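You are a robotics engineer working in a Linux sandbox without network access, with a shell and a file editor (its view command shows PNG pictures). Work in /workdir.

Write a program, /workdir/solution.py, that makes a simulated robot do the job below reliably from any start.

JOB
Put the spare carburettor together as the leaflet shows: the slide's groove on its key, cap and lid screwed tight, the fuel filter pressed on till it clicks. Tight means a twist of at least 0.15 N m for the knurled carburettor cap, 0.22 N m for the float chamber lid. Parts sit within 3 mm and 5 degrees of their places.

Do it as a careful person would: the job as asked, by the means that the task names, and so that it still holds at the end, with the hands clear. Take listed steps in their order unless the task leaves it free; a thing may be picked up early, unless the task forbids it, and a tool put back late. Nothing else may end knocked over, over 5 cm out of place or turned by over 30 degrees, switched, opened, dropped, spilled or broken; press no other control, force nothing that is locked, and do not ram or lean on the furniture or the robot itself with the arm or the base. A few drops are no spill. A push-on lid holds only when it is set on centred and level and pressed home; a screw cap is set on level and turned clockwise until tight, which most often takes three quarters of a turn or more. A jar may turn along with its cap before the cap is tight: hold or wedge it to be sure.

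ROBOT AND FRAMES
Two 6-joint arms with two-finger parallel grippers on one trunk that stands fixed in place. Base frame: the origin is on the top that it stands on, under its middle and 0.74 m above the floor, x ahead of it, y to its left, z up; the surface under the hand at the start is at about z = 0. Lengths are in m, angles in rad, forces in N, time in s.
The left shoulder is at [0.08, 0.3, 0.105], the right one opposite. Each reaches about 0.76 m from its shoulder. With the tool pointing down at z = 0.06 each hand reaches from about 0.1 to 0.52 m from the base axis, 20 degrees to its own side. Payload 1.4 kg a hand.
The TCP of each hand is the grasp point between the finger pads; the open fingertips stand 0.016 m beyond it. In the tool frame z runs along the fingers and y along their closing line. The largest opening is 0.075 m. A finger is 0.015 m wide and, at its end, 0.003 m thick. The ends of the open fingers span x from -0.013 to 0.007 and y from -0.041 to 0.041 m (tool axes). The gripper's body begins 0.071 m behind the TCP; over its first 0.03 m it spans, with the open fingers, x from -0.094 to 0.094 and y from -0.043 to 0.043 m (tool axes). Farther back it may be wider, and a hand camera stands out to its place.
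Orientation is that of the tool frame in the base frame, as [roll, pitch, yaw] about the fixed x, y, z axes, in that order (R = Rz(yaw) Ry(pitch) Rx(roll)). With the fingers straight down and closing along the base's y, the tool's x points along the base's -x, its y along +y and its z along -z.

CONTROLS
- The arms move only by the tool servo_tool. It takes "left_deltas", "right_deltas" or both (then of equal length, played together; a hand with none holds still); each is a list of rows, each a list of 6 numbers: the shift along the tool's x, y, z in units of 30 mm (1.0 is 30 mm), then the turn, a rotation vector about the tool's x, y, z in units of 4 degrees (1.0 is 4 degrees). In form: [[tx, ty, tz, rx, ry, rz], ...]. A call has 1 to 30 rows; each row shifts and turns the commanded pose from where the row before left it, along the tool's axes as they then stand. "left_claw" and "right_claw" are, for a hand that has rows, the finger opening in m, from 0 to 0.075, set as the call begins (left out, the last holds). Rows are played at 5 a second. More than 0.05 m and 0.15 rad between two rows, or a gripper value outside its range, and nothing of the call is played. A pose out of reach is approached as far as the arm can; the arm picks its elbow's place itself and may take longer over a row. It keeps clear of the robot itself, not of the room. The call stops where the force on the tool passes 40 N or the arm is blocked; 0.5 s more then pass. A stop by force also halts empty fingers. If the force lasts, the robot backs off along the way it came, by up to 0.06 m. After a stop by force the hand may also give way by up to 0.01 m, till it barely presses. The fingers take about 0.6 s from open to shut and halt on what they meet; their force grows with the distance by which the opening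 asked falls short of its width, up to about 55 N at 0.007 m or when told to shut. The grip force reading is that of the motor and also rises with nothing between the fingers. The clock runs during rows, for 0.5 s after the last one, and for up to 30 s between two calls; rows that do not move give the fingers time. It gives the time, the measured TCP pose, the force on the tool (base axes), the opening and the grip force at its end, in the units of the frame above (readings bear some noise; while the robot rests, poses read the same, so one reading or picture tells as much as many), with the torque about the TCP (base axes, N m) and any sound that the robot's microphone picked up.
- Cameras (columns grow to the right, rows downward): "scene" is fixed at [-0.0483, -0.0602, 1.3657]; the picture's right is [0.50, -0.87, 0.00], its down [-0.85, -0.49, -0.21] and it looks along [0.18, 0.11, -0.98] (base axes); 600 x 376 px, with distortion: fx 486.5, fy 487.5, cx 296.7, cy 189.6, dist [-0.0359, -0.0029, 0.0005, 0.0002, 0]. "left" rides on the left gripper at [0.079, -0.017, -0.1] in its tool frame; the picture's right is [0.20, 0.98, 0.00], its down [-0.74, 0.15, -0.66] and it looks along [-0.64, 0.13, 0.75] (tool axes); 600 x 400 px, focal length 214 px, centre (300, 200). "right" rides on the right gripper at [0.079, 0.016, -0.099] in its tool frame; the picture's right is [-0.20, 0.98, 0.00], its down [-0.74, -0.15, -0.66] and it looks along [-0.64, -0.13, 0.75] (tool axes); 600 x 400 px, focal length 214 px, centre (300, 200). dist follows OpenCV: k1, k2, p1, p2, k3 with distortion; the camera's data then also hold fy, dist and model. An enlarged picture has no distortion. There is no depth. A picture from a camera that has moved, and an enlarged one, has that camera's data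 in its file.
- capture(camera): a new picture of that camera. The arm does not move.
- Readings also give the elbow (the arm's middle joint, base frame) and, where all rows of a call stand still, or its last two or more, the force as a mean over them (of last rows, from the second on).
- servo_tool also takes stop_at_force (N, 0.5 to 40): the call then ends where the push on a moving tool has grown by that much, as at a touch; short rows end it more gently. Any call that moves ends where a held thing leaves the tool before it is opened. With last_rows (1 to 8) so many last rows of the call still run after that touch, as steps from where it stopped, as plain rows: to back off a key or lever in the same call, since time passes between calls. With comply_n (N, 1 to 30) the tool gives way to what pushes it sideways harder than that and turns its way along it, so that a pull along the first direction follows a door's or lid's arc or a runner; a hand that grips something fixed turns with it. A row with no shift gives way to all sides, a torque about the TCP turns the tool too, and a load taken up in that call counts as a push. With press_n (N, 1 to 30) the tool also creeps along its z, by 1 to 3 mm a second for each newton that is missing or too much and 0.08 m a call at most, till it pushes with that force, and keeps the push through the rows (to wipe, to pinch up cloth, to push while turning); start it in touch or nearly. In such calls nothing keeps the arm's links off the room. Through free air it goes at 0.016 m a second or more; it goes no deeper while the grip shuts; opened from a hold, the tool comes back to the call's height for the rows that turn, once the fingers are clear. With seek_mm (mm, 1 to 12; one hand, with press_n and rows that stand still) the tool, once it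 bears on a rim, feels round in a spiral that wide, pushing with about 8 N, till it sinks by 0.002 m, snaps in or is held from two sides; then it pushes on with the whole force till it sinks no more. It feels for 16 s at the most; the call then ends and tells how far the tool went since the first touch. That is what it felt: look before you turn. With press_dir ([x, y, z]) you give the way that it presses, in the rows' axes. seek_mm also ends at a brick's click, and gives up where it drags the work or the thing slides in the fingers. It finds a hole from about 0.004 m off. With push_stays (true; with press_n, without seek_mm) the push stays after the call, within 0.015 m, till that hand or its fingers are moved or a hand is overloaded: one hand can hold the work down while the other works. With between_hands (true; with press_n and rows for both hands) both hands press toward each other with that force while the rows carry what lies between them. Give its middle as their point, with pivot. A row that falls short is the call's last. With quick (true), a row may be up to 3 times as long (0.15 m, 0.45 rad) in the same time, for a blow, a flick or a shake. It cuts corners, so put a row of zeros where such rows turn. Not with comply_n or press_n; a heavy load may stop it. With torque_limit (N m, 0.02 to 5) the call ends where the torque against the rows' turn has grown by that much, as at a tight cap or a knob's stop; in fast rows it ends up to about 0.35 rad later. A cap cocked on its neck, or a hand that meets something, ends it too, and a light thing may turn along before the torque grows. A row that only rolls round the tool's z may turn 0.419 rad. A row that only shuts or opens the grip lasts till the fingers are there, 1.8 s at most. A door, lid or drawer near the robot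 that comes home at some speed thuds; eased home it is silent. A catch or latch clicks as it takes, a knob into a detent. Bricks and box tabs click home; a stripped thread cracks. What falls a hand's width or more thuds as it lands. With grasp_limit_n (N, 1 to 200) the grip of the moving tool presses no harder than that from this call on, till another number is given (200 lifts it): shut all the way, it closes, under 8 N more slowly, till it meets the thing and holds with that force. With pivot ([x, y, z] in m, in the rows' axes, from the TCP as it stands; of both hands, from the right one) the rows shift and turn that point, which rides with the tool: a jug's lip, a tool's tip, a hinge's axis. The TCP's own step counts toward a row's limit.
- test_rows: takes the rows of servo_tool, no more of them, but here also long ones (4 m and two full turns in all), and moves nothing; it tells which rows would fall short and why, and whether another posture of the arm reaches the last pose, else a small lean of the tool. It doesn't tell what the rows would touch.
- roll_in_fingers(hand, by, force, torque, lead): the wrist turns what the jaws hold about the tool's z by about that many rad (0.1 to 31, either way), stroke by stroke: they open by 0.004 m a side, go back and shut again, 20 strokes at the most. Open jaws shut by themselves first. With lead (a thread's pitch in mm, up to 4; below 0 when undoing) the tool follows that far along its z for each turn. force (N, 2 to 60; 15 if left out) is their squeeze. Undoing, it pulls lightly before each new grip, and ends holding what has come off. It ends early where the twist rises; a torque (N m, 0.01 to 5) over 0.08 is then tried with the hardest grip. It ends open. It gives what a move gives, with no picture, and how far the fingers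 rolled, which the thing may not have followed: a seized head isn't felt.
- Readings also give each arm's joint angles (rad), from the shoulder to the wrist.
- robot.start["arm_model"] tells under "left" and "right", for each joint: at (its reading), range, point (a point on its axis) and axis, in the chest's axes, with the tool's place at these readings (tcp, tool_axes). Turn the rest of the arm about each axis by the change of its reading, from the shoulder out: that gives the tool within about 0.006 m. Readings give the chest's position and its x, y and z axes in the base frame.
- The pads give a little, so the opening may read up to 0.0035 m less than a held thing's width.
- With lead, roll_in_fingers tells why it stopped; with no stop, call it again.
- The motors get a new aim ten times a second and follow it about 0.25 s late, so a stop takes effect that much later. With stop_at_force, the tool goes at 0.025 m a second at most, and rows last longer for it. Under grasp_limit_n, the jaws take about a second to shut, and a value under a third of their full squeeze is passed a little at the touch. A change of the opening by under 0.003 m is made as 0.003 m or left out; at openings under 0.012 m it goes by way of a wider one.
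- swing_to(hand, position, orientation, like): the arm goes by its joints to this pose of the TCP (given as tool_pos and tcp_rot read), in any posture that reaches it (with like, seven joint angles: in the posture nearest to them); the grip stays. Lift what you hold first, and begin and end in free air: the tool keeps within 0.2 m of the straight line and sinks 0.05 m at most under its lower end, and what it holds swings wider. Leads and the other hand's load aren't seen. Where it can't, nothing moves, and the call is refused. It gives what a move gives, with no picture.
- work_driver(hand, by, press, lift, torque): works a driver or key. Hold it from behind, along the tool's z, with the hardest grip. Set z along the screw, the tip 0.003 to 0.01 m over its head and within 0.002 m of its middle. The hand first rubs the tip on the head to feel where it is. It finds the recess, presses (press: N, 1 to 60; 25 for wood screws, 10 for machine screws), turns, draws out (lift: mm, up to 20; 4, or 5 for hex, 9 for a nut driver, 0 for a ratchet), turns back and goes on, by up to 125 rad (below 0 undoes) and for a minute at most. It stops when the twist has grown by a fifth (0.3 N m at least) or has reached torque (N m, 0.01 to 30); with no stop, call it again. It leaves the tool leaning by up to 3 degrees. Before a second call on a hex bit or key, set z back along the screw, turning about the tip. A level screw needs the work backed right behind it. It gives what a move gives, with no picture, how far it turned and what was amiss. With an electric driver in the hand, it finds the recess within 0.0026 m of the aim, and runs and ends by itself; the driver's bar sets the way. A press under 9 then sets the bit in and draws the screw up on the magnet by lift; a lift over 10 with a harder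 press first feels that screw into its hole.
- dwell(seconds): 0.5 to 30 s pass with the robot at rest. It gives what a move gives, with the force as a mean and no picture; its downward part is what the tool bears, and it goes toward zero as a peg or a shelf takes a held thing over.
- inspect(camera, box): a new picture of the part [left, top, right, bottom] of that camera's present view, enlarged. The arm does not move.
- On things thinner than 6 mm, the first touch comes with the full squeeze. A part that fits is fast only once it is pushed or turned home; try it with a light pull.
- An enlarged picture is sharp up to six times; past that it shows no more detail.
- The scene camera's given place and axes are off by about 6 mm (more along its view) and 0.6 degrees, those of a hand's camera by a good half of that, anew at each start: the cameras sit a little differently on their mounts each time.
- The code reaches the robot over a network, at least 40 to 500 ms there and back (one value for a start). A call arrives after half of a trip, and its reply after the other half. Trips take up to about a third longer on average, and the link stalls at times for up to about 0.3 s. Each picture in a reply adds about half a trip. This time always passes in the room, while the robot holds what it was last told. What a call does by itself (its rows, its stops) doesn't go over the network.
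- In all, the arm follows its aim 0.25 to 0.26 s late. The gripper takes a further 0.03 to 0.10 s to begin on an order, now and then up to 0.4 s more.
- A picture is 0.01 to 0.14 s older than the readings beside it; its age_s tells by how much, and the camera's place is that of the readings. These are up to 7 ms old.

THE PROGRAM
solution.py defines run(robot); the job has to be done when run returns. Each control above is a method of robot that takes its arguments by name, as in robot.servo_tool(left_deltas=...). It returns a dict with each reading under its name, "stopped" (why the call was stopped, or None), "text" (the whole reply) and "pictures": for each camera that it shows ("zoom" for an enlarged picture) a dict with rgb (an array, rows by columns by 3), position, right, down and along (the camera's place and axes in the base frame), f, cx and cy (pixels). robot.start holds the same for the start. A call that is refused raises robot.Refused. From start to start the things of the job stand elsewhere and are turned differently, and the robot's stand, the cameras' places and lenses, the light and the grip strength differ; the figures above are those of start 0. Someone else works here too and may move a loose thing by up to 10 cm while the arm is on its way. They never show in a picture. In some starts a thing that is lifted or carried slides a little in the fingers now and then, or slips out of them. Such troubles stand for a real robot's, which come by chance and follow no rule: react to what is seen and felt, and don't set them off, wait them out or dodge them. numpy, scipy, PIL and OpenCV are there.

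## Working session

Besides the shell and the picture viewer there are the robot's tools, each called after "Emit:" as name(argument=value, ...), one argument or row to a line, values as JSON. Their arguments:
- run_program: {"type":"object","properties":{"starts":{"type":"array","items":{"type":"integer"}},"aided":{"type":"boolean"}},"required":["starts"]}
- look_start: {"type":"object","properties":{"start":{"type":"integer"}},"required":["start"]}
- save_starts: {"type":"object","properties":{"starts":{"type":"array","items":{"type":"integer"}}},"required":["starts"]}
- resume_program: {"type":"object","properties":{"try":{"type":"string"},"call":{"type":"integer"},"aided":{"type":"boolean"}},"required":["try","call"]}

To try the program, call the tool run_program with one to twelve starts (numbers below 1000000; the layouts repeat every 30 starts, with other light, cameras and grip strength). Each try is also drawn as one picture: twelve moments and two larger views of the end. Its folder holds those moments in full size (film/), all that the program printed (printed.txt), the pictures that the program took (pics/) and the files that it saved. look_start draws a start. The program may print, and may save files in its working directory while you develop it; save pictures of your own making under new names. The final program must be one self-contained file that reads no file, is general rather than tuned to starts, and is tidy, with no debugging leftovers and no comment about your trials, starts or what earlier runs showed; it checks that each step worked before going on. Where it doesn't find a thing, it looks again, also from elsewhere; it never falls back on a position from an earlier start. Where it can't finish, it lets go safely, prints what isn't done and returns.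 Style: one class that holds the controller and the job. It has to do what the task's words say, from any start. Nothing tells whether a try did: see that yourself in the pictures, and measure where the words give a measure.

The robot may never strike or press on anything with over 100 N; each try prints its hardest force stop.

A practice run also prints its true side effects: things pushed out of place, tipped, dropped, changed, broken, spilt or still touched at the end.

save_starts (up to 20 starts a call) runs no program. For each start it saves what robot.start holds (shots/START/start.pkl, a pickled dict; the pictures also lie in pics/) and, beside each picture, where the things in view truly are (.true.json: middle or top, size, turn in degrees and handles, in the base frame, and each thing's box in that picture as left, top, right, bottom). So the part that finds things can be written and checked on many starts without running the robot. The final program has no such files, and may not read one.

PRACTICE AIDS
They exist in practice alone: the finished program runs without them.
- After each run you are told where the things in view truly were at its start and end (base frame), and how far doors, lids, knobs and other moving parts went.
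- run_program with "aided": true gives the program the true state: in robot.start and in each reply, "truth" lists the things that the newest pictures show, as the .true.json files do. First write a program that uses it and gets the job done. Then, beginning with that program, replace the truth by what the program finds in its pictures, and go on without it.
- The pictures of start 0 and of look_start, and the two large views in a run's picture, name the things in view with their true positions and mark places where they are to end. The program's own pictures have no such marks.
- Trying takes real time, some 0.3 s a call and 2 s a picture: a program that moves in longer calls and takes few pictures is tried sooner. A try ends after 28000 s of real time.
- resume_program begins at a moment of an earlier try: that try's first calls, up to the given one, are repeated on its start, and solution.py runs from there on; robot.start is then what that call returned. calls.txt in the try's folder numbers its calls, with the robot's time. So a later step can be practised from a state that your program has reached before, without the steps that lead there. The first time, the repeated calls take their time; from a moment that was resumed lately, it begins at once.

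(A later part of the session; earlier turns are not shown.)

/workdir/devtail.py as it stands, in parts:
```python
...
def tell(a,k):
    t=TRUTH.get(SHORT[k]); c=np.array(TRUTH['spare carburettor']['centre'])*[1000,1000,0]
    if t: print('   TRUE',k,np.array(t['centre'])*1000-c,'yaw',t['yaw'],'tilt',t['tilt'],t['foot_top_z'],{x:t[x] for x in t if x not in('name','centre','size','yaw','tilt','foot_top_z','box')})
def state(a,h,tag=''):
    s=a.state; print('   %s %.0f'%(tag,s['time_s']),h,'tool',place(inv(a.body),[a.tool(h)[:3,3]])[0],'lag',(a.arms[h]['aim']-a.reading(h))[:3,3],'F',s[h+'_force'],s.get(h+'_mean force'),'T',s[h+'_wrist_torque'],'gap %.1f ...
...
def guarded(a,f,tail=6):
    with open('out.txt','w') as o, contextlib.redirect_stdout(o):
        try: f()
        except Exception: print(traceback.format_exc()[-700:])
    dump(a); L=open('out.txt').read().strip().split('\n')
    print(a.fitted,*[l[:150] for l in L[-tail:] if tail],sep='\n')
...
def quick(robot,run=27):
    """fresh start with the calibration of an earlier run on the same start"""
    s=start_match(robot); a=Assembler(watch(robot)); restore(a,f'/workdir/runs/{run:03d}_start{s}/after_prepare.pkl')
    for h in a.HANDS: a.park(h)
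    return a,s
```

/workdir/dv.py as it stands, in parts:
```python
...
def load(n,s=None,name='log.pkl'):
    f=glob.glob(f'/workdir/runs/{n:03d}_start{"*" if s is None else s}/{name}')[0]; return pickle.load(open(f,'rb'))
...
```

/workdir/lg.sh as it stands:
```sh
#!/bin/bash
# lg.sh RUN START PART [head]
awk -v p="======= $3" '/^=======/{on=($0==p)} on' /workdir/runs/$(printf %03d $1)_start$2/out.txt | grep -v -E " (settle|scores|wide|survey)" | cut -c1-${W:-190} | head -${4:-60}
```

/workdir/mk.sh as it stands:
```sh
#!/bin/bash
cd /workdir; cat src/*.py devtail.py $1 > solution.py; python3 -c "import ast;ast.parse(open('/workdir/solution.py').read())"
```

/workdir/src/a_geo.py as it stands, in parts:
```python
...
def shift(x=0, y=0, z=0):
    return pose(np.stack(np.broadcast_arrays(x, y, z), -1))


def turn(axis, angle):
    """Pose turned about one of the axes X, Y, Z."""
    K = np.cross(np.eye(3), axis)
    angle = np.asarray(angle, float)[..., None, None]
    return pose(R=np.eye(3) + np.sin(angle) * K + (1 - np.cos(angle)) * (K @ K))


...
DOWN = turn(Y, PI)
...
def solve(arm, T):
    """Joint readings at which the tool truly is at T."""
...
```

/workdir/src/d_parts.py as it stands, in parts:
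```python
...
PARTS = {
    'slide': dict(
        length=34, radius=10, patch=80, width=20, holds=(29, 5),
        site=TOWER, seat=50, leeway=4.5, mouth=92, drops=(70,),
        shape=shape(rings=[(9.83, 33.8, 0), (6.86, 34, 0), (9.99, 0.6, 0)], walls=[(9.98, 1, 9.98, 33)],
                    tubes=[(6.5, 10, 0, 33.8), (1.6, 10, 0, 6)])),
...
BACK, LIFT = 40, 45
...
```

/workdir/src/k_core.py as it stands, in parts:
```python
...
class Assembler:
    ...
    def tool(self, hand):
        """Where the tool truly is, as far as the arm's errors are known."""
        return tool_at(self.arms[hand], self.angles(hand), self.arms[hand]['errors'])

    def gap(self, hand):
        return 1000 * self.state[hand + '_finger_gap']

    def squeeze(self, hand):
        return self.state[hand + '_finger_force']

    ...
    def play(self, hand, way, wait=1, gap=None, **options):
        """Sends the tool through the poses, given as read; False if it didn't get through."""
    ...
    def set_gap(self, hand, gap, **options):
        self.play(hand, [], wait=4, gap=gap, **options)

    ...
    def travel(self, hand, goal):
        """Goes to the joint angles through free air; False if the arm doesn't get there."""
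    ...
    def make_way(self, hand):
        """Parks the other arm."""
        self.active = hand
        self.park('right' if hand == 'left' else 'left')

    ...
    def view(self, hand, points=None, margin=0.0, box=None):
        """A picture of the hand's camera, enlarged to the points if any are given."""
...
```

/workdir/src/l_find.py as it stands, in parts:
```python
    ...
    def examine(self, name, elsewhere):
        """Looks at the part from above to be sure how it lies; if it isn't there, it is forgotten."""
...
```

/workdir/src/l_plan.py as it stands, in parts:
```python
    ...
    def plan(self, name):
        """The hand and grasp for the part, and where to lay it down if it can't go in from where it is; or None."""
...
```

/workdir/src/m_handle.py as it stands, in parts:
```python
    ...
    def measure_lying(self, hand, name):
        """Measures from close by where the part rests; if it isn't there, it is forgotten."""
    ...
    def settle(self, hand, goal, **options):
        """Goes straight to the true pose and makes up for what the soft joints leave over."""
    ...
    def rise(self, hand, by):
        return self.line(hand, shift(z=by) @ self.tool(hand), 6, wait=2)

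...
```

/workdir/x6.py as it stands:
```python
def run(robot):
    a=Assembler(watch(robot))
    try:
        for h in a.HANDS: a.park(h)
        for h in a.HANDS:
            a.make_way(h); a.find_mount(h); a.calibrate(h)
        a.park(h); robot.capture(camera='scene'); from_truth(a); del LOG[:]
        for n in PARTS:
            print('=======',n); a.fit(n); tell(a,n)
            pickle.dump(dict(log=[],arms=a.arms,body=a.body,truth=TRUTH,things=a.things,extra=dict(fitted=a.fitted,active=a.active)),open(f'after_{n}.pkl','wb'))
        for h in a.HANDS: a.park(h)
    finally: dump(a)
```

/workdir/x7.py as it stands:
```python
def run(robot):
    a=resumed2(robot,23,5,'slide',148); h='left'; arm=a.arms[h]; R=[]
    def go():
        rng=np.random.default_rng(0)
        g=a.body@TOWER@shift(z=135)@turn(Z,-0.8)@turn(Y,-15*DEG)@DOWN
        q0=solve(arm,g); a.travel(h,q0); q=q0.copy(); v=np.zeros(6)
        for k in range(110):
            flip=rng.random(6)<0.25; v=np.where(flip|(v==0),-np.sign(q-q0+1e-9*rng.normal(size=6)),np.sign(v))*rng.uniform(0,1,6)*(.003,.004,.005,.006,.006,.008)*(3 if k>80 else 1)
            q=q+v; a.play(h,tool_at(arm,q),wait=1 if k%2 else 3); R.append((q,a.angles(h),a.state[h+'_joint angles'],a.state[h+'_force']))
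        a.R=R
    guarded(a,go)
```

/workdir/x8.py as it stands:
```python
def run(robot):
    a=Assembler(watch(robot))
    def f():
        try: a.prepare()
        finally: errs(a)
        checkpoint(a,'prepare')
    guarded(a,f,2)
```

```bash
cd /workdir && sed -i 's/(settle|scores|wide|survey)/(settle|scores|wide|survey|steer)/' lg.sh && echo == 30 && ./lg.sh 32 30 spring 8 && echo == 44 && ./lg.sh 32 44 spring 22 && echo == 35 && ./lg.sh 32 35 slide 20 && echo == 48 && ./lg.sh 32 48 washer 16 && echo == 33 && ./lg.sh 32 33 washer 22
```

```text
== 30
======= spring
  392 #210 spot 0.7900781 spring [397.69 208.01   4.88] 89.67
  392 #210 NO PLAN
  415 #213 spot 0.7344175 spring [395.13 208.7    5.04] 89.88
  415 #213 NO PLAN
  439 #216 spot 0.7609268 spring [395.23 207.21   4.22] 89.99
  439 #216 NO PLAN
  463 #219 spot 0.7838748 spring [394.84 209.17   4.45] 89.76
== 44
======= spring
  355 #192 spot 0.7800252 spring [416.19 404.57  15.41] 0.55
  355 #192 plan spring left [330. -10.] 2 -0.11 0.07 None
  363 #195 lying spring 0.91388834 [ 1.96  0.68 -0.01  0.01  0.32  8.12]
  368 #199 lying spring 0.67082953 [ 0.21 -1.47  0.02  0.14 -0.12 -4.17]
  375 #203 spot 0.7755934 spring [418.83 397.65  13.06] 1.00
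  375 #203 plan spring left [ 60. -10.] 2 -0.10 0.09 None
  384 #206 lying spring 0.69758874 [ 0.99  4.1   0.07  0.08  0.17 -5.33]
  389 #210 lying spring 0.6342678 [ 1.07 -0.37  0.01  0.03  0.06 -1.96]
  394 #213 grip 10.50 59.80
  396 #215 held spring 0.55 [-0.68 11.76  0.96] [ 3.93  0.75 -6.3 ] 10.50 60.00
  396 #215 seat ease -inf 76
  396 #215 NO WAY
  401 #217 held spring 0.59 [ 0.11  2.32 -0.1 ] [ 0.53 -0.06 -0.76] 10.50 60.00
  419 #226 spot 0.74612296 spring [413.26 409.42  17.56] 90.23
  419 #226 NO PLAN
  445 #229 spot 0.78324986 spring [428.16 414.44   4.24] 89.79
  445 #229 NO PLAN
  470 #232 spot 0.7870351 spring [428.69 413.53   5.02] 89.98
  470 #232 NO PLAN
  494 #235 spot 0.7805853 spring [427.59 413.86   4.68] 89.96
  494 #235 NO PLAN
== 35
======= slide
  275 #103 spot 0.77 slide [436.2  231.66  17.08] 0.53
  275 #103 plan slide left [190.  15.] 1 -0.55 0.02 None
  286 #106 lying slide 0.71 [-2.15  0.4  -0.87 -0.06 -0.27  0.55]
  292 #110 lying slide 0.72 [ 0.55 -0.43 -0.39  0.05 -0.04 -0.43]
  300 #114 grip 18.70 58.20
  303 #116 held slide 0.87 [-0.67 -0.01 -0.38] [0.47 0.42 0.03] 18.70 58.30
  303 #116 seat ease 0.11 70
   HEARD #117 ['heard: thud']
   ! servo_tool stopped in row 18 (left hand): the held thing left the tool; the commanded pose is now the measured one []
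  308 #117 NO WAY
  308 #117 LOST slide 0.00 45.10
  312 #119 body 0.63 [-0.19  0.28  0.12  0.04  0.    0.27]
  312 #120 site slide 0.48 [-0.17 -0.06 11.99  0.66 -1.78  0.  ]
  312 #120 NO PLAN
  312 #120 NO PLAN
  312 #120 NO PLAN
  312 #120 NO PLAN
  312 #120 NO PLAN
  312 #120 NO PLAN
== 48
======= washer
  801 #457 spot 0.76 washer [ 264.35 -288.44   18.  ] 1.11
  801 #457 plan washer right [0. 0.] 1 0.16 0.30 None
  808 #460 lying washer 0.72 [-0.38 -1.09  0.1  -0.84 -0.31  0.97]
  813 #464 lying washer 0.69 [-0.2   0.71 -0.41 -0.16 -0.11  0.22]
  908 #527 grip 47.70 0.20
  918 #532 spot 0.00 None [ 265.77 -287.25   17.93] False
  924 #535 spot 0.78 washer [ 195.54 -276.5    15.  ] 23.20
  932 #538 spot 0.76 washer [ 199.21 -276.71    7.33] 12.12
  932 #538 NO PLAN
  947 #541 spot 0.81 washer [ 199.56 -278.5     7.16] 14.87
  947 #541 NO PLAN
  963 #544 spot 0.75 washer [ 197.51 -277.4     7.99] 1.50
  963 #544 NO PLAN
  978 #547 spot 0.80 washer [ 199.8  -278.09    7.2 ] 15.13
  978 #547 NO PLAN
== 33
======= washer
  860 #443 spot 0.74 washer [ 225.62 -298.07   18.  ] 1.21
  860 #443 plan washer right [0. 0.] 1 0.25 0.30 None
  870 #446 lying washer 0.72 [ 1.06  1.46 -0.91 -0.05 -0.77 -0.73]
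  875 #450 lying washer 0.70 [-0.02  0.58 -0.28 -0.33  0.02  0.45]
   ! servo_tool stopped in row 4 (right hand): the held thing left the tool; the commanded pose is now the measured one []
  910 #475 grip 49.90 49.90
  913 #477 held washer 0.65 [ 0.06 -0.5  -0.04] [-0.02 -0.17 -0.02] 49.90 49.60
  913 #477 seat ease 0.66 66
  922 #480 body 0.59 [-0.41 -0.45 -0.48 -0.01  0.02  0.08]
  922 #481 held washer 0.67 [-0.12  0.12  0.01] [ 0.14  0.02 -0.23] 49.90 50.50
  926 #485 body 0.58 [ 0.36 -1.24 -0.26 -0.    0.02 -0.15]
  926 #486 held washer 0.68 [-0.04  0.07  0.  ] [ 0.05  0.01 -0.07] 49.90 49.80
  938 #496 sunk [-0.92 -0.74 -0.07  0.89  0.36 -0.17  0.28  0.07]
  938 #497 held washer 0.92 [0.   0.58 0.03] [ 0.24  0.05 -0.34] 49.90 50.40
  938 #497 inserted 0.41 66 False False
  944 #501 body 0.50 [-0.33 -0.59 -0.28  0.02 -0.05  0.12]
  944 #502 site washer 0.88 [ 0.06  0.05  0.41  0.38 -1.57  0.  ]
   TRUE washer [  0. -32.  63.] yaw -89.0 tilt 0 [0.062, 0.064] {}
CHECKPOINT washer 502
```

```bash
cd /workdir && echo == 37 && grep -v -E " (settle|scores|wide|survey|steer)" runs/032_start37/out.txt | awk '/CHECKPOINT prepare/{on=1} on' | grep -n -E "=====|body|!|HEARD|LOST|TRUE|NO " | cut -c1-170 | head -70
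```

```text
== 37
2:======= slide
10:  261 #113 body 0.75 [-0.39  0.19 -0.08 -0.01 -0.01  0.1 ]
12:  265 #118 body 0.72 [-0.64  0.02  0.43 -0.02 -0.01  0.06]
17:  294 #145 body 0.63 [-0.41  1.72  0.41  0.07 -0.09  0.02]
19:   TRUE slide [ 0. 30. 67.] yaw -92.0 tilt 0 [0.05, 0.084] {}
21:======= needle
28:  327 #161 body 0.70 [-1.18 -0.74 -0.25  0.02 -0.06 -0.11]
30:  332 #166 body 0.69 [-0.6  -0.34 -0.01 -0.   -0.05 -0.06]
35:  368 #200 body 0.61 [-0.96  1.27  0.21  0.06 -0.11 -0.03]
37:   TRUE needle [ 0. 30. 54.] yaw -88.0 tilt 0 [0.032, 0.076] {}
39:======= spring
47:  409 #220 body 0.68 [-1.   -0.56 -0.16  0.04 -0.06 -0.07]
49:  413 #225 body 0.69 [-1.43 -0.6   0.13 -0.01 -0.05 -0.16]
54:  435 #246 body 0.70 [-0.82 -0.47  0.01  0.01 -0.02 -0.03]
56:  441 #251 body 0.66 [ 0.1   0.01 -0.1  -0.02 -0.04  0.03]
61:  457 #267 body 0.69 [-0.4  -0.13 -0.27  0.   -0.05  0.05]
63:  462 #272 body 0.67 [ 0.51  0.44  0.28  0.03 -0.07  0.17]
68:  490 #295 body 0.60 [ 0.11  0.22 -0.51 -0.    0.03  0.08]
70:   TRUE spring [ 1. 30. 79.] yaw 49.0 tilt 0 [0.066, 0.092] {}
72:======= cap
80:  532 #314 body 0.71 [ 0.22  0.63  0.15 -0.01 -0.02  0.11]
82:  537 #319 body 0.70 [ 0.22  0.37 -0.05 -0.02 -0.1   0.13]
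104:   ! servo_tool stopped in row 3 (right hand): the torque grew by the amount asked; the commanded pose is now the measured one []
121:   TRUE cap [ 0. 30. 96.] yaw -104.0 tilt 0 [0.083, 0.109] {}
123:======= float
124:   ! servo_tool stopped in row 15 (right hand): the held thing left the tool; the commanded pose is now the measured one []
132:  752 #425 body 0.02 [-0.29 -0.02 -0.35  0.    0.   -0.01]
134:  757 #430 body 0.02 [-0.34 -0.01 -0.59 -0.01 -0.    0.12]
139:  788 #459 body 0.04 [ 0.2   0.12  0.06  0.    0.   -0.04]
141:  799 #462 body 0.05 [ 0.52  0.36  0.16 -0.   -0.    0.12]
143:  811 #465 body 0.04 [-0.69 -0.42  0.03  0.   -0.   -0.11]
175:   TRUE float [-12.  43.  28.] yaw -91.0 tilt 136 [0.0, 0.057] {}
177:======= washer
```

```bash
cd /workdir && ./lg.sh 32 37 float 30; W=150 ./lg.sh 32 37 cap 60 | tail -22; python3 - <<'EOF'
import pickle
for n in ('prepare','cap','float'):
    D=pickle.load(open(f'/workdir/runs/032_start37/after_{n}.pkl','rb')); print(n,[(k[:12],v['centre'],v['yaw']) for k,v in D['truth'].items() if 'spare' in k or 'float p' in k or 'brass' in k])
EOF
sed -n 405,422p runs/032_start37/calls.txt | cut -c1-200
```

```text
======= float
   ! servo_tool stopped in row 15 (right hand): the held thing left the tool; the commanded pose is now the measured one []
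  715 #410 spot 0.75 float [ 188.93 -447.15   17.21] 0.45
  715 #410 plan float right [270. -10.] 0 0.32 0.25 None
  730 #414 lying float 0.77 [ 1.09  0.51 -1.6  -0.74  0.31  0.26]
  732 #416 lying float 0.78 [-0.    0.06 -0.3   0.04 -0.01 -0.02]
  739 #420 grip 8.50 12.60
  742 #422 held float 0.77 [ 0.02 -0.23 -0.05] [-0.97 -0.07  0.33] 8.50 12.40
  742 #422 seat ease 0.80 45
  752 #425 body 0.02 [-0.29 -0.02 -0.35  0.    0.   -0.01]
  752 #426 held float 0.79 [-0.02  0.07  0.  ] [ 0.03 -0.   -0.  ] 8.50 12.20
  757 #430 body 0.02 [-0.34 -0.01 -0.59 -0.01 -0.    0.12]
  757 #431 held float 0.79 [-0.   -0.02  0.  ] [ 0.    0.   -0.02] 8.50 12.70
  781 #454 sunk [-0.22  0.23  0.2  -0.13  0.84  0.7   0.66  1.2   1.19  0.46  0.72 -0.12  0.96  0.61  0.89  1.84  1.02  1.09  1.24  1.4   0.67]
  781 #455 held float 0.81 [-0.11 -0.13  0.01] [-0.12  0.04  0.13] 8.50 12.70
  781 #455 inserted 0.56 45 False False
  788 #459 body 0.04 [ 0.2   0.12  0.06  0.    0.   -0.04]
  788 #460 site float 0.07 [-0.04  0.04 31.84  0.17 -0.11 -0.  ]
  799 #462 body 0.05 [ 0.52  0.36  0.16 -0.   -0.    0.12]
  799 #463 site float 0.08 [ 0.04  0.   26.07 -0.29 -0.44 -0.  ]
  811 #465 body 0.04 [-0.69 -0.42  0.03  0.   -0.   -0.11]
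  811 #466 site float 0.07 [ 0.01  0.04 32.03 -0.44 -0.65  0.  ]
  825 #470 spot 0.41 lid [ 453.3  -167.49   15.  ] 92.32
  829 #473 spot 0.00 None [ 271.82 -172.82   15.  ] False
  836 #476 spot 0.26 float [ 314.54 -142.74   15.  ] 7.46
  836 #477 spot 0.31 lid [ 397.96 -181.77   15.  ] 102.75
  854 #483 spot 0.24 lid [ 263.97 -161.36   15.  ] 90.38
  872 #489 spot 0.25 lid [ 269.33 -147.8    15.  ] 83.92
  888 #494 spot 0.00 None [ 260.96 -164.04   15.  ] False
  899 #498 spot 0.33 float [ 302.56 -144.86   15.  ] 83.47
   stroke 670 right tool [ -0.3   29.22 103.47] lag [ 0.84  0.45 -0.91] F [-0.9, -0.8, -0.2] None T [0.36, -0.27, 0.17] gap 33.3 50.2 []
  671 #382 turned 1095.60 83 False 0.07
  679 #385 lying cap 0.70 [-0.03 -0.32  0.97  0.19 -0.26 -0.04]
   ! servo_tool stopped in row 3 (right hand): the torque grew by the amount asked; the commanded pose is now the measured one []
   stroke 686 right tool [  0.6   29.48 103.79] lag [0. 0. 0.] F [2.4, 5.4, 3.3] None T [-0.17, 0.21, -0.2] gap 33.7 49.9 []
   tighten 687 right tool [  0.61  29.47 103.39] lag [-0.13 -0.06 -0.78] F [-0.3, -1.6, 1.9] [-0.63, -1.83, 1.7] T [-0.18, 0.19, 0.12] gap 33.7 50.1 [
   tighten 688 right tool [  0.82  29.35 103.45] lag [-0.35  0.07 -0.84] F [-1.6, -3.9, 0.1] [-2.65, -4.39, -0.28] T [0.15, -0.02, 0.2] gap 33.7 50.1 
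   tighten 689 right tool [  0.63  29.42 103.41] lag [-0.16 -0.   -0.81] F [-2.5, -3.9, 1.0] [-2.35, -4.79, 0.12] T [0.3, -0.18, 0.25] gap 33.7 50.4 [
   tighten 690 right tool [  0.54  29.09 103.01] lag [-0.08  0.33 -0.38] F [1.1, -0.8, 3.8] [0.35, -0.52, 3.17] T [-0.3, 0.28, 0.24] gap 33.7 50.0 []
   tighten 692 right tool [  0.96  28.75 103.09] lag [-0.49  0.66 -0.45] F [-0.6, -0.3, 1.5] [0.1, -0.45, 1.59] T [-0.27, 0.25, 0.22] gap 33.7 50.1 []
   tighten 693 right tool [  0.78  28.82 103.02] lag [-0.31  0.59 -0.42] F [-0.7, -1.7, 0.8] [-0.71, -2.01, 1.38] T [-0.1, 0.12, 0.3] gap 33.7 50.2 []
   tighten 694 right tool [  0.79  28.79 102.92] lag [-0.32  0.62 -0.29] F [-1.6, -1.2, 2.0] [-1.08, -1.75, 2.1] T [-0.28, 0.32, 0.29] gap 33.7 50.3 [
   tighten 695 right tool [  0.82  28.76 102.98] lag [-0.34  0.65 -0.36] F [-2.9, -3.0, -0.3] [-3.53, -4.1, 0.13] T [0.16, -0.2, 0.37] gap 33.7 50.1 [
   tighten 696 right tool [  0.71  28.83 102.93] lag [-0.25  0.59 -0.33] F [-2.0, -2.8, 2.1] [-1.97, -3.64, 1.65] T [-0.15, 0.2, 0.35] gap 33.7 49.7 [
   tighten 697 right tool [  0.62  28.8  102.83] lag [-0.17  0.62 -0.2 ] F [-0.7, -1.3, 2.0] [-1.43, -1.86, 2.59] T [-0.24, 0.31, 0.33] gap 33.7 49.7 
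   tighten 699 right tool [  0.76  28.77 102.98] lag [-0.28  0.65 -0.38] F [-1.8, -2.9, -0.4] [-3.14, -3.57, 0.2] T [-0.03, -0.09, 0.37] gap 33.7 49.9
   tighten 700 right tool [  0.77  28.74 103.07] lag [-0.29  0.69 -0.45] F [-2.1, -1.7, 0.0] [-2.27, -2.79, 0.22] T [-0.26, 0.25, 0.39] gap 33.7 50.2 
   tighten 701 right tool [  0.67  28.8  102.82] lag [-0.2   0.62 -0.23] F [-0.9, -3.3, 2.0] [-1.86, -3.64, 1.06] T [-0.08, 0.22, 0.35] gap 33.7 49.8 
   tighten 702 right tool [  1.    28.47 102.92] lag [-0.52  0.96 -0.3 ] F [-2.0, -2.2, 1.1] [-2.87, -2.43, 0.27] T [-0.15, 0.1, 0.41] gap 33.7 50.5 [
  704 #405 turned 1112.60 83 True 0.07
   TRUE cap [ 0. 30. 96.] yaw -104.0 tilt 0 [0.083, 0.109] {}
CHECKPOINT cap 406
prepare [('spare carbur', [0.285, -0.073, 0.046], -90.0), ('brass float', [0.186, -0.429, 0.018], 72.0), ('float parts ', [0.345, -0.338, 0.01], -90.0)]
cap [('spare carbur', [0.285, -0.073, 0.046], -90.0), ('brass float', [0.186, -0.429, 0.018], 72.0), ('float parts ', [0.345, -0.338, 0.01], -90.0)]
float [('spare carbur', [0.332, -0.177, 0.046], -137.0), ('brass float', [0.32, -0.134, 0.028], -91.0), ('float parts ', [0.339, -0.372, 0.01], -85.0)]
405 703.6 s servo_tool
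406 705.4 s servo_tool
407 707.2 s servo_tool
408 711.3 s servo_tool
409 715.2 s servo_tool
410 715.3 s inspect
411 722.0 s servo_tool
412 728.8 s servo_tool
413 730.2 s servo_tool
414 730.2 s inspect
415 732.2 s servo_tool
416 732.2 s inspect
417 733.8 s servo_tool
418 735.0 s servo_tool
419 736.1 s servo_tool
420 739.3 s servo_tool
421 741.9 s servo_tool
422 741.9 s inspect
```

View /workdir/runs/032_start37/film.png

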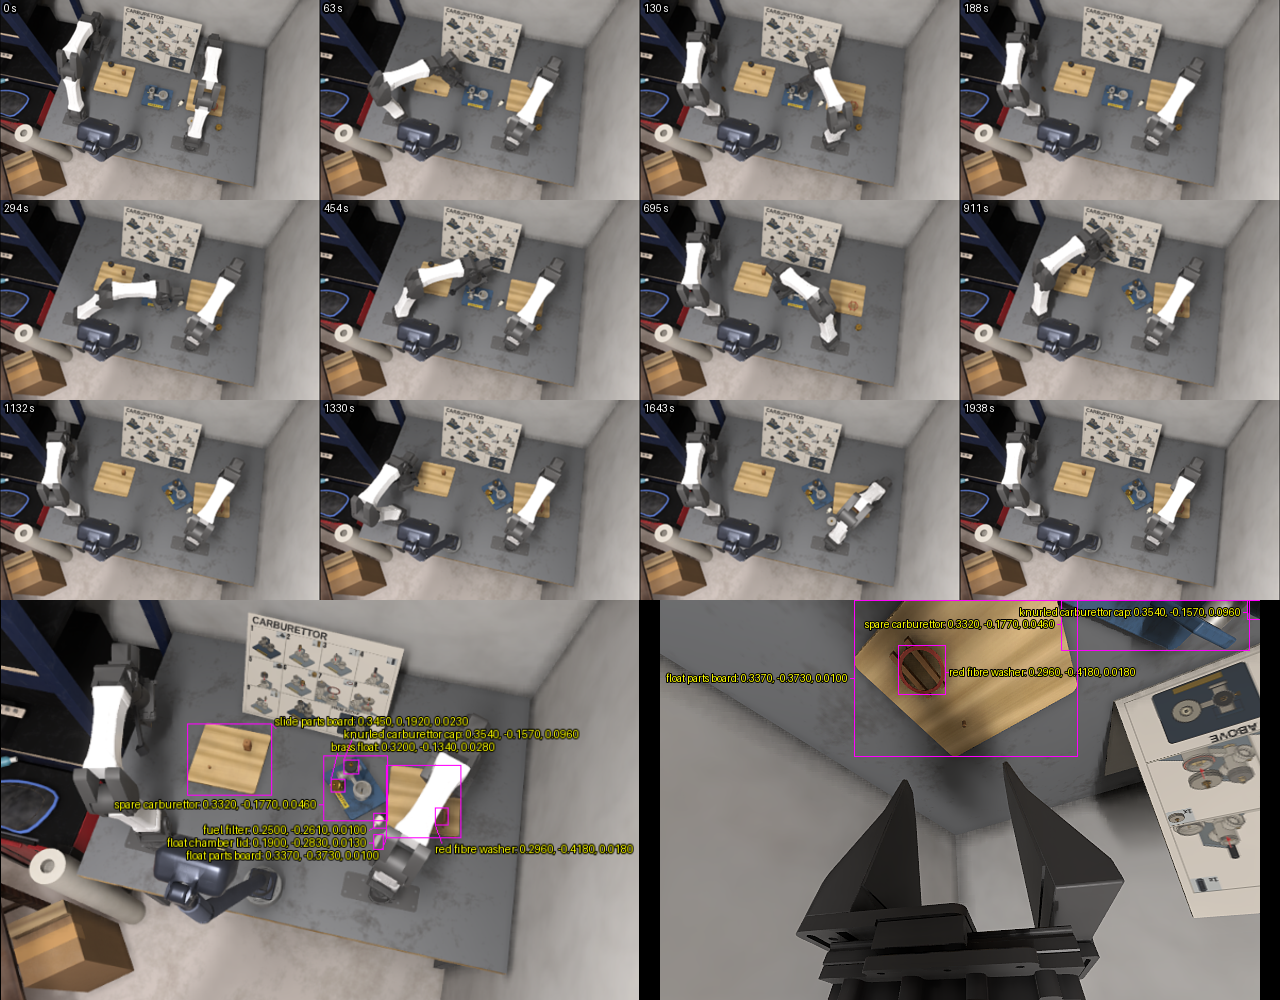

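```bash
cd /workdir && cat > x10.py <<'EOF'
def run(robot):
    a,s=quick(robot,29)
    def f():
        a.examine('washer',False); hand,grasp,rest=a.plan('washer'); arm=a.arms[hand]
        wall=s in(0,1,2,4,15,16)
        if wall: grasp=shift(y=23.2)@shift(z=1)@DOWN@shift(2,0,-14.5)
        a.make_way(hand); a.set_gap(hand,13 if wall else 66,grasp_limit_n=200)
        T=a.things['washer'][0]; T=T@turn(Z,-np.arctan2(T[1,0],T[0,0])+np.arctan2(*a.things['right board'][0][1::-1,0])); a.things['washer']=(T,PARTS['washer']['shape'])
        if not wall: grasp=shift(z=1)@DOWN@shift(2,0,-13)
        a.travel(hand,solve(arm,a.things['washer'][0]@grasp@shift(z=-BACK)))
        for back in (14,0):
            a.measure_lying(hand,'washer'); a.settle(hand,a.things['washer'][0]@grasp@shift(z=-back),step=8)
        if wall:
            a.play(hand,[],wait=8,gap=0,grasp_limit_n=200 if s<10 else 5); print('W',a.gap(hand),a.squeeze(hand),a.state['stopped'])
            T=a.tool(hand); a.rise(hand,30); a.view(hand); print('W up',a.gap(hand),a.squeeze(hand)); tell(a,'washer')
            a.settle(hand,T); a.set_gap(hand,13); a.rise(hand,40); return
        top=51.4; a.set_gap(hand,58,grasp_limit_n=4)
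        for rep in range(3):
            r=[]
            for g in top-0.05*rep+np.arange(0,-4.2,-0.3):
                a.set_gap(hand,g+4); a.set_gap(hand,g)
                r.append('%.2f>%.1f/%.1f%s'%(g,a.gap(hand),a.squeeze(hand),'!' if a.state['stopped'] else ''))
                if a.squeeze(hand)>3: break
            print('R',*r[-6:]); top=g+0.75
        for d in (0.3,0.45,0.6,0.9) if s in (9,13,19) else ():
            a.set_gap(hand,g+4); a.set_gap(hand,g-d)
            r='S %.2f>%.1f/%.1f%s'%(g-d,a.gap(hand),a.squeeze(hand),'!' if a.state['stopped'] else '')
            a.play(hand,[],wait=4); print(r,'then %.1f/%.1f%s'%(a.gap(hand),a.squeeze(hand),'!' if a.state['stopped'] else ''))
        a.set_gap(hand,66); a.rise(hand,40)
    guarded(a,f,0)
EOF
./mk.sh x10.py
```

```text
(no output)
```

Emit:
run_program(
  starts=[0,1,4,15,6,11,9,13,19],
  aided=true,
)

```text
start 0: the program ran to its end; ended at 44 s after 22 calls; force stops 0; side effects: cb gasket broken; picture: runs/033_start0/film.png
truly, at the start (base frame, m): spare carburettor middle [0.285, 0.077, 0.046], turned -90.0 degrees; throttle slide middle [0.207, 0.473, 0.017], turned -106.0 degrees; jet needle middle [0.385, 0.297, 0.033], turned -90.0 degrees; slide spring middle [0.391, 0.221, 0.005], turned -11.0 degrees; brass float middle [0.197, -0.235, 0.018], turned -164.0 degrees; red fibre washer middle [0.3, -0.233, 0.018], turned -90.0 degrees; float chamber lid middle [0.405, -0.192, 0.022], turned -144.0 degrees; fuel filter middle [0.461, -0.055, 0.01], turned -133.0 degrees; slide parts board middle [0.345, 0.342, 0.023], turned -90.0 degrees; float parts board middle [0.345, -0.188, 0.01], turned -90.0 degrees; carburettor leaflet middle [0.614, 0.039, 0.133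], turned -95.0 degrees
truly, at the end (base frame, m): spare carburettor middle [0.285, 0.077, 0.046], turned -90.0 degrees; jet needle middle [0.385, 0.297, 0.033], turned -90.0 degrees; slide spring middle [0.391, 0.221, 0.005], turned -11.0 degrees; brass float middle [0.197, -0.235, 0.018], turned -164.0 degrees; red fibre washer middle [0.299, -0.234, 0.018], turned -94.0 degrees; knurled carburettor cap middle [0.252, 0.4, 0.022], turned -18.0 degrees; float chamber lid middle [0.405, -0.192, 0.022], turned -144.0 degrees; fuel filter middle [0.461, -0.055, 0.01], turned -133.0 degrees; float parts board middle [0.345, -0.189, 0.01], turned -90.0 degrees; slide parts board middle [0.345, 0.342, 0.023], turned -90.0 degrees; carburettor leaflet middle [0.614, 0.039, 0.133], turned -95.0 degrees
[]

start 1: the program ran to its end; ended at 39 s after 21 calls; force stops 0; side effects: cb gasket broken; picture: runs/033_start1/film.png
truly, at the start (base frame, m): spare carburettor middle [0.235, 0.027, 0.046], turned -90.0 degrees; throttle slide middle [0.242, 0.366, 0.026], turned -124.0 degrees; slide spring middle [0.39, 0.193, 0.013], turned 37.0 degrees; brass float middle [0.14, -0.191, 0.018], turned 129.0 degrees; red fibre washer middle [0.25, -0.283, 0.018], turned -90.0 degrees; knurled carburettor cap middle [0.335, 0.174, 0.013], turned 56.0 degrees; float chamber lid middle [0.178, -0.264, 0.018], turned -86.0 degrees; fuel filter middle [0.285, -0.097, 0.01], turned 102.0 degrees; float parts board middle [0.295, -0.238, 0.01], turned -90.0 degrees; slide parts board middle [0.244, 0.347, 0.023], turned -78.0 degrees; carburettor leaflet middle [0.517, -0.027, 0.133], turned -91.0 degrees
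truly, at the end (base frame, m): spare carburettor middle [0.235, 0.027, 0.046], turned -90.0 degrees; throttle slide middle [0.242, 0.366, 0.026], turned -124.0 degrees; slide spring middle [0.39, 0.193, 0.013], turned 37.0 degrees; brass float middle [0.14, -0.191, 0.018], turned 129.0 degrees; red fibre washer middle [0.249, -0.283, 0.018], turned -93.0 degrees; knurled carburettor cap middle [0.335, 0.174, 0.013], turned 56.0 degrees; float chamber lid middle [0.178, -0.264, 0.018], turned -86.0 degrees; fuel filter middle [0.285, -0.097, 0.01], turned 102.0 degrees; float parts board middle [0.295, -0.238, 0.01], turned -90.0 degrees; slide parts board middle [0.244, 0.347, 0.023], turned -78.0 degrees; carburettor leaflet middle [0.517, -0.027, 0.133], turned -91.0 degrees
[]

start 4: the program ran to its end; ended at 43 s after 23 calls; force stops 0; side effects: cb gasket broken; picture: runs/033_start4/film.png
truly, at the start (base frame, m): spare carburettor middle [0.285, 0.077, 0.046], turned -90.0 degrees; throttle slide middle [0.411, 0.209, 0.017], turned 27.0 degrees; jet needle middle [0.385, 0.297, 0.033], turned -90.0 degrees; slide spring middle [0.223, 0.287, 0.013], turned -99.0 degrees; brass float middle [0.266, -0.058, 0.018], turned -120.0 degrees; red fibre washer middle [0.273, -0.251, 0.018], turned -84.0 degrees; knurled carburettor cap middle [0.468, 0.38, 0.013], turned 13.0 degrees; float chamber lid middle [0.486, -0.221, 0.013], turned 141.0 degrees; fuel filter middle [0.305, -0.326, 0.01], turned 47.0 degrees; slide parts board middle [0.345, 0.342, 0.023], turned -90.0 degrees; float parts board middle [0.313, -0.202, 0.01], turned -84.0 degrees; carburettor leaflet middle [0.609, 0.089, 0.133], turned -95.0 degrees
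truly, at the end (base frame, m): spare carburettor middle [0.285, 0.077, 0.046], turned -90.0 degrees; throttle slide middle [0.411, 0.209, 0.017], turned 27.0 degrees; jet needle middle [0.385, 0.297, 0.033], turned -90.0 degrees; slide spring middle [0.223, 0.287, 0.013], turned -99.0 degrees; brass float middle [0.266, -0.058, 0.018], turned -120.0 degrees; red fibre washer middle [0.271, -0.255, 0.018], turned -90.0 degrees; knurled carburettor cap middle [0.468, 0.38, 0.013], turned 13.0 degrees; float chamber lid middle [0.486, -0.221, 0.013], turned 141.0 degrees; fuel filter middle [0.305, -0.326, 0.01], turned 47.0 degrees; float parts board middle [0.313, -0.203, 0.01], turned -84.0 degrees; slide parts board middle [0.345, 0.342, 0.023], turned -90.0 degrees; carburettor leaflet middle [0.609, 0.089, 0.133], turned -95.0 degrees
[]

start 15: the program ran to its end; ended at 46 s after 23 calls; force stops 0; side effects: none; picture: runs/033_start15/film.png
truly, at the start (base frame, m): spare carburettor middle [0.285, -0.073, 0.046], turned -90.0 degrees; throttle slide middle [0.307, 0.342, 0.017], turned -116.0 degrees; jet needle middle [0.385, 0.147, 0.033], turned -90.0 degrees; slide spring middle [0.443, 0.071, 0.013], turned -28.0 degrees; brass float middle [0.403, -0.243, 0.027], turned 145.0 degrees; red fibre washer middle [0.3, -0.383, 0.018], turned -90.0 degrees; knurled carburettor cap middle [0.462, 0.271, 0.013], turned -61.0 degrees; float chamber lid middle [0.484, -0.326, 0.013], turned 119.0 degrees; fuel filter middle [0.217, -0.35, 0.01], turned -167.0 degrees; float parts board middle [0.345, -0.338, 0.01], turned -90.0 degrees; slide parts board middle [0.345, 0.192, 0.023], turned -90.0 degrees; carburettor leaflet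 middle [0.602, 0.005, 0.133], turned -92.0 degrees
truly, at the end (base frame, m): spare carburettor middle [0.285, -0.073, 0.046], turned -90.0 degrees; throttle slide middle [0.307, 0.342, 0.017], turned -116.0 degrees; jet needle middle [0.385, 0.147, 0.033], turned -90.0 degrees; slide spring middle [0.443, 0.071, 0.013], turned -28.0 degrees; brass float middle [0.403, -0.243, 0.027], turned 145.0 degrees; red fibre washer middle [0.299, -0.384, 0.018], turned -93.0 degrees; knurled carburettor cap middle [0.462, 0.271, 0.013], turned -61.0 degrees; fuel filter middle [0.217, -0.35, 0.01], turned -167.0 degrees; float parts board middle [0.345, -0.339, 0.01], turned -90.0 degrees; slide parts board middle [0.345, 0.192, 0.023], turned -90.0 degrees
[]

start 6: the program ran to its end; ended at 80 s after 40 calls; force stops 0; side effects: cb gasket broken; picture: runs/033_start6/film.png
truly, at the start (base frame, m): spare carburettor middle [0.285, 0.027, 0.046], turned -90.0 degrees; throttle slide middle [0.325, 0.398, 0.026], turned 42.0 degrees; jet needle middle [0.364, 0.303, 0.033], turned -87.0 degrees; slide spring middle [0.349, 0.341, 0.022], turned 41.0 degrees; brass float middle [0.266, -0.381, 0.018], turned 174.0 degrees; red fibre washer middle [0.3, -0.283, 0.018], turned -90.0 degrees; knurled carburettor cap middle [0.405, 0.32, 0.022], turned -109.0 degrees; float chamber lid middle [0.391, -0.229, 0.022], turned -105.0 degrees; fuel filter middle [0.22, -0.278, 0.01], turned 101.0 degrees; float parts board middle [0.345, -0.238, 0.01], turned -90.0 degrees; slide parts board middle [0.322, 0.346, 0.023], turned -87.0 degrees; carburettor leaflet middle [0.586, -0.101, 0.133], turned -94.0 degrees
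truly, at the end (base frame, m): spare carburettor middle [0.285, 0.027, 0.046], turned -90.0 degrees; throttle slide middle [0.325, 0.398, 0.026], turned 42.0 degrees; jet needle middle [0.364, 0.303, 0.033], turned -87.0 degrees; slide spring middle [0.349, 0.341, 0.022], turned 41.0 degrees; brass float middle [0.266, -0.381, 0.018], turned 174.0 degrees; red fibre washer middle [0.3, -0.284, 0.018], turned -90.0 degrees; knurled carburettor cap middle [0.405, 0.32, 0.022], turned -109.0 degrees; float chamber lid middle [0.391, -0.229, 0.022], turned -105.0 degrees; fuel filter middle [0.22, -0.278, 0.01], turned 101.0 degrees; float parts board middle [0.345, -0.238, 0.01], turned -90.0 degrees; slide parts board middle [0.322, 0.346, 0.023], turned -87.0 degrees; carburettor leaflet middle [0.586, -0.101, 0.133], turned -94.0 degrees
[]

start 11: the program ran to its end; ended at 84 s after 40 calls; force stops 0; side effects: cb gasket broken; picture: runs/033_start11/film.png
truly, at the start (base frame, m): spare carburettor middle [0.285, -0.073, 0.046], turned -90.0 degrees; throttle slide middle [0.283, 0.299, 0.026], turned -175.0 degrees; jet needle middle [0.372, 0.167, 0.033], turned -94.0 degrees; slide spring middle [0.355, 0.204, 0.022], turned 65.0 degrees; brass float middle [0.238, -0.199, 0.018], turned 16.0 degrees; red fibre washer middle [0.3, -0.383, 0.018], turned -90.0 degrees; knurled carburettor cap middle [0.493, 0.259, 0.013], turned -99.0 degrees; float chamber lid middle [0.461, -0.193, 0.013], turned 77.0 degrees; fuel filter middle [0.364, -0.463, 0.01], turned -29.0 degrees; float parts board middle [0.345, -0.338, 0.01], turned -90.0 degrees; slide parts board middle [0.335, 0.215, 0.023], turned -94.0 degrees; carburettor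 leaflet middle [0.625, -0.079, 0.133], turned -90.0 degrees
truly, at the end (base frame, m): spare carburettor middle [0.285, -0.073, 0.046], turned -90.0 degrees; throttle slide middle [0.283, 0.299, 0.026], turned -175.0 degrees; jet needle middle [0.372, 0.167, 0.033], turned -94.0 degrees; slide spring middle [0.355, 0.204, 0.022], turned 65.0 degrees; brass float middle [0.238, -0.199, 0.018], turned 16.0 degrees; red fibre washer middle [0.3, -0.383, 0.018], turned -90.0 degrees; knurled carburettor cap middle [0.493, 0.259, 0.013], turned -99.0 degrees; float chamber lid middle [0.461, -0.193, 0.013], turned 77.0 degrees; float parts board middle [0.345, -0.338, 0.01], turned -90.0 degrees; slide parts board middle [0.335, 0.215, 0.023], turned -94.0 degrees; carburettor leaflet middle [0.625, -0.079, 0.133], turned -90.0 degrees
[]

start 9: the program ran to its end; ended at 93 s after 52 calls; force stops 0; side effects: cb gasket broken; picture: runs/033_start9/film.png
truly, at the start (base frame, m): spare carburettor middle [0.235, 0.077, 0.046], turned -90.0 degrees; throttle slide middle [0.334, 0.323, 0.026], turned -25.0 degrees; slide spring middle [0.305, 0.405, 0.022], turned 28.0 degrees; brass float middle [0.286, -0.071, 0.018], turned 58.0 degrees; red fibre washer middle [0.254, -0.266, 0.018], turned -83.0 degrees; knurled carburettor cap middle [0.306, 0.506, 0.019], turned -28.0 degrees; float chamber lid middle [0.343, -0.227, 0.022], turned 48.0 degrees; fuel filter middle [0.248, -0.342, 0.011], turned -90.0 degrees; float parts board middle [0.293, -0.216, 0.01], turned -83.0 degrees; slide parts board middle [0.273, 0.398, 0.023], turned -122.0 degrees; carburettor leaflet middle [0.535, 0.018, 0.133], turned -94.0 degrees
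truly, at the end (base frame, m): spare carburettor middle [0.235, 0.077, 0.046], turned -90.0 degrees; throttle slide middle [0.334, 0.323, 0.026], turned -25.0 degrees; slide spring middle [0.305, 0.405, 0.022], turned 28.0 degrees; brass float middle [0.286, -0.071, 0.018], turned 58.0 degrees; red fibre washer middle [0.254, -0.266, 0.018], turned -83.0 degrees; knurled carburettor cap middle [0.306, 0.506, 0.019], turned -28.0 degrees; float chamber lid middle [0.343, -0.227, 0.022], turned 48.0 degrees; fuel filter middle [0.247, -0.342, 0.011], turned -121.0 degrees; float parts board middle [0.293, -0.216, 0.01], turned -83.0 degrees; slide parts board middle [0.273, 0.398, 0.023], turned -122.0 degrees; carburettor leaflet middle [0.535, 0.018, 0.133], turned -94.0 degrees
[]

start 13: the program ran to its end; ended at 88 s after 52 calls; force stops 0; side effects: cb gasket broken; picture: runs/033_start13/film.png
truly, at the start (base frame, m): spare carburettor middle [0.285, 0.027, 0.046], turned -90.0 degrees; throttle slide middle [0.195, 0.408, 0.017], turned 23.0 degrees; jet needle middle [0.385, 0.247, 0.033], turned -90.0 degrees; slide spring middle [0.199, 0.264, 0.013], turned 8.0 degrees; brass float middle [0.229, -0.137, 0.023], turned 49.0 degrees; red fibre washer middle [0.265, -0.29, 0.018], turned -76.0 degrees; knurled carburettor cap middle [0.485, 0.302, 0.013], turned 16.0 degrees; float chamber lid middle [0.305, -0.124, 0.02], turned -65.0 degrees; fuel filter middle [0.202, -0.229, 0.019], turned 12.0 degrees; slide parts board middle [0.345, 0.292, 0.023], turned -90.0 degrees; float parts board middle [0.298, -0.236, 0.01], turned -76.0 degrees; carburettor leaflet middle [0.588, 0.028, 0.133], turned -91.0 degrees
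truly, at the end (base frame, m): spare carburettor middle [0.285, 0.027, 0.046], turned -90.0 degrees; jet needle middle [0.385, 0.247, 0.033], turned -90.0 degrees; slide spring middle [0.199, 0.264, 0.013], turned 8.0 degrees; brass float middle [0.229, -0.136, 0.023], turned 49.0 degrees; red fibre washer middle [0.266, -0.291, 0.018], turned -76.0 degrees; knurled carburettor cap middle [0.485, 0.302, 0.013], turned 16.0 degrees; float chamber lid middle [0.305, -0.124, 0.02], turned -65.0 degrees; fuel filter middle [0.202, -0.229, 0.019], turned 12.0 degrees; float parts board middle [0.298, -0.236, 0.01], turned -76.0 degrees; slide parts board middle [0.345, 0.292, 0.023], turned -90.0 degrees; carburettor leaflet middle [0.588, 0.028, 0.133], turned -91.0 degrees
[]

start 19: the program ran to its end; ended at 96 s after 52 calls; force stops 0; side effects: cb gasket broken; picture: runs/033_start19/film.png
truly, at the start (base frame, m): spare carburettor middle [0.285, 0.127, 0.046], turned -90.0 degrees; jet needle middle [0.346, 0.391, 0.033], turned -81.0 degrees; slide spring middle [0.274, 0.378, 0.022], turned 98.0 degrees; brass float middle [0.266, -0.022, 0.018], turned 94.0 degrees; red fibre washer middle [0.298, -0.215, 0.018], turned -91.0 degrees; knurled carburettor cap middle [0.398, 0.491, 0.018], turned -112.0 degrees; float chamber lid middle [0.387, -0.081, 0.022], turned 139.0 degrees; fuel filter middle [0.314, -0.109, 0.019], turned 83.0 degrees; float parts board middle [0.344, -0.17, 0.01], turned -91.0 degrees; slide parts board middle [0.299, 0.428, 0.023], turned -81.0 degrees; carburettor leaflet middle [0.595, 0.21, 0.133], turned -81.0 degrees
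truly, at the end (base frame, m): spare carburettor middle [0.285, 0.127, 0.046], turned -90.0 degrees; throttle slide middle [0.177, 0.409, 0.01], turned -81.0 degrees; jet needle middle [0.346, 0.391, 0.033], turned -81.0 degrees; slide spring middle [0.274, 0.378, 0.022], turned 98.0 degrees; brass float middle [0.266, -0.022, 0.018], turned 94.0 degrees; red fibre washer middle [0.299, -0.214, 0.018], turned -91.0 degrees; knurled carburettor cap middle [0.398, 0.491, 0.018], turned -112.0 degrees; float chamber lid middle [0.387, -0.081, 0.022], turned 139.0 degrees; fuel filter middle [0.315, -0.109, 0.019], turned 24.0 degrees; float parts board middle [0.344, -0.17, 0.01], turned -91.0 degrees; slide parts board middle [0.299, 0.428, 0.023], turned -81.0 degrees; carburettor leaflet middle [0.595, 0.21, 0.133], turned -81.0 degrees
[]
```

```bash
cd /workdir; for s in runs/033_*; do echo $s; grep -E '^[RSW] |TRUE|Error' $s/out.txt | cut -c1-200; done 2>/dev/null | head -100
```

```text
runs/033_start0
W 3.4 55.1 None
W up 3.4 54.8
   TRUE washer [  16. -310.   46.] yaw -94.0 tilt 3 [0.044, 0.048] {}
runs/033_start1
W 3.7 54.3 None
W up 3.7 54.0
   TRUE washer [  15. -310.   47.] yaw -92.0 tilt 0 [0.046, 0.048] {}
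runs/033_start11
R 51.40>51.8/0.0 51.10>51.1/0.2 50.80>51.1/0.2 50.50>50.3/8.0
R 51.20>50.3/6.3
R 51.85>52.5/0.1 51.55>51.4/0.0 51.25>51.4/0.1 50.95>50.7/1.7 50.65>51.1/0.6 50.35>49.6/52.3
runs/033_start13
R 51.40>52.4/0.0 51.10>51.4/0.0 50.80>51.4/0.0 50.50>51.4/0.0 50.20>49.8/49.6!
R 50.90>50.8/0.4 50.60>51.0/0.3 50.30>50.8/4.0
R 50.95>51.6/0.1 50.65>51.6/0.1 50.35>50.4/9.4
S 50.05>49.8/50.3! then 49.8/50.4
S 49.90>49.8/49.9! then 49.8/50.2
S 49.75>49.8/51.2! then 49.8/50.9
S 49.45>50.4/6.5 then 50.4/7.2
runs/033_start15
W 4.6 4.4 None
W up 4.6 4.2
   TRUE washer [  14. -311.   47.] yaw -93.0 tilt 0 [0.046, 0.048] {}
runs/033_start19
R 51.40>50.8/1.0 51.10>51.0/0.1 50.80>51.0/0.4 50.50>49.7/47.0
R 51.20>50.8/0.9 50.90>51.0/0.0 50.60>50.6/7.6
R 51.25>51.5/0.2 50.95>50.8/2.1 50.65>51.0/0.6 50.35>50.6/3.9
S 50.05>49.7/48.1! then 49.7/48.4
S 49.90>49.7/48.7! then 49.7/48.0
S 49.75>49.7/49.0 then 49.7/49.0!
S 49.45>50.6/6.0 then 50.6/6.4
runs/033_start4
W 3.2 54.2 None
W up 3.2 54.8
   TRUE washer [ -11. -330.   46.] yaw -90.0 tilt 4 [0.043, 0.049] {}
runs/033_start6
R 51.40>52.0/0.1 51.10>52.0/0.0 50.80>51.0/0.1 50.50>50.2/13.0
R 51.20>51.2/0.1 50.90>51.2/0.2 50.60>50.8/2.8 50.30>49.7/53.8
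R 50.95>50.9/0.8 50.65>51.0/0.2 50.35>50.7/4.3
runs/033_start9
R 51.40>51.2/0.1 51.10>51.2/0.1 50.80>51.2/0.0 50.50>50.5/6.6
R 51.20>51.5/0.0 50.90>51.5/0.1 50.60>50.8/1.9 50.30>50.8/4.2
R 50.95>50.8/1.6 50.65>51.2/1.0 50.35>49.9/49.1
S 50.05>49.9/49.7! then 49.9/50.2
S 49.90>49.9/50.7! then 49.9/50.9
S 49.75>49.9/51.8! then 49.9/51.2
S 49.45>50.5/7.0 then 50.5/6.3
```

```bash
cd /workdir && grep -l washer x*.py; for f in x7.py x8.py x6.py; do grep -q "washer" $f && grep -n -i "limit\|gap=" $f | cut -c1-220 | head -12; done; grep -n "washer" old/src_ctx6/d_parts.py old/src_ctx6/m_handle.py | cut -c1-200; grep -A14 "def grip" old/src_ctx6/m_handle.py; ls runs | cut -c1-3 | uniq | tr '\n' ' '; grep -l -i "gasket" runs/*/*.txt | head -30 | tr '\n' ' '; ls runs/028_* -d; cat runs/028_*/printed.txt | cut -c1-200 | head -50
```

```text
x10.py
x2.py
old/src_ctx6/d_parts.py:51:    'washer': dict(
002 003 004 005 006 007 008 009 010 011 012 013 014 015 016 017 018 019 020 021 022 023 024 025 026 027 028 029 030 031 032 033 runs/028_start0
runs/028_start10
runs/028_start14
runs/028_start3
runs/028_start5
runs/028_start8
[]
   28 #12 lying washer 0.69 [-0.03 -0.66  0.18 -0.28 -0.06  0.33]
   31 #14 settle [-0.1   0.05 -0.17  0.06 -0.32  0.22]
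[(50.7, 4.6)]
[]
   TRUE washer [ -70. -345.   27.] yaw -98.0 tilt 0 [0.026, 0.028] {}
   TRUE washer [ -70. -345.   27.] yaw -98.0 tilt 0 [0.026, 0.028] {}
[(55, 54.699999999999996, 0.1), (49.8, 49.6, 13.3)]
[]
   TRUE washer [ -23. -345.   27.] yaw -100.0 tilt 0 [0.026, 0.028] {}
   TRUE washer [ -23. -345.   27.] yaw -100.0 tilt 0 [0.026, 0.028] {}
[(55, 55.0, 0.1), (49.2, 49.7, 4.2)]
[]
   27 #12 lying washer 0.70 [ 0.38 -0.25 -0.15 -0.29  0.05  0.51]
   31 #15 settle [ 0.66  0.61  0.3  -0.27 -0.08 -0.01]
[(50.6, 5.3)]
[]
   26 #12 lying washer 0.69 [-0.08 -0.34 -0.23 -0.13 -0.06  0.13]
   30 #15 settle [ 0.5  -0.53 -0.7   0.07 -0.09  0.05]
[(50.5, 5.9)]
[]
   TRUE washer [  15. -310.   26.] yaw -90.0 tilt 0 [0.026, 0.027] {}
   TRUE washer [  15. -310.   26.] yaw -90.0 tilt 0 [0.026, 0.027] {}
[(55, 55.199999999999996, 0.1), (50.4, 50.8, 2.7)]
```

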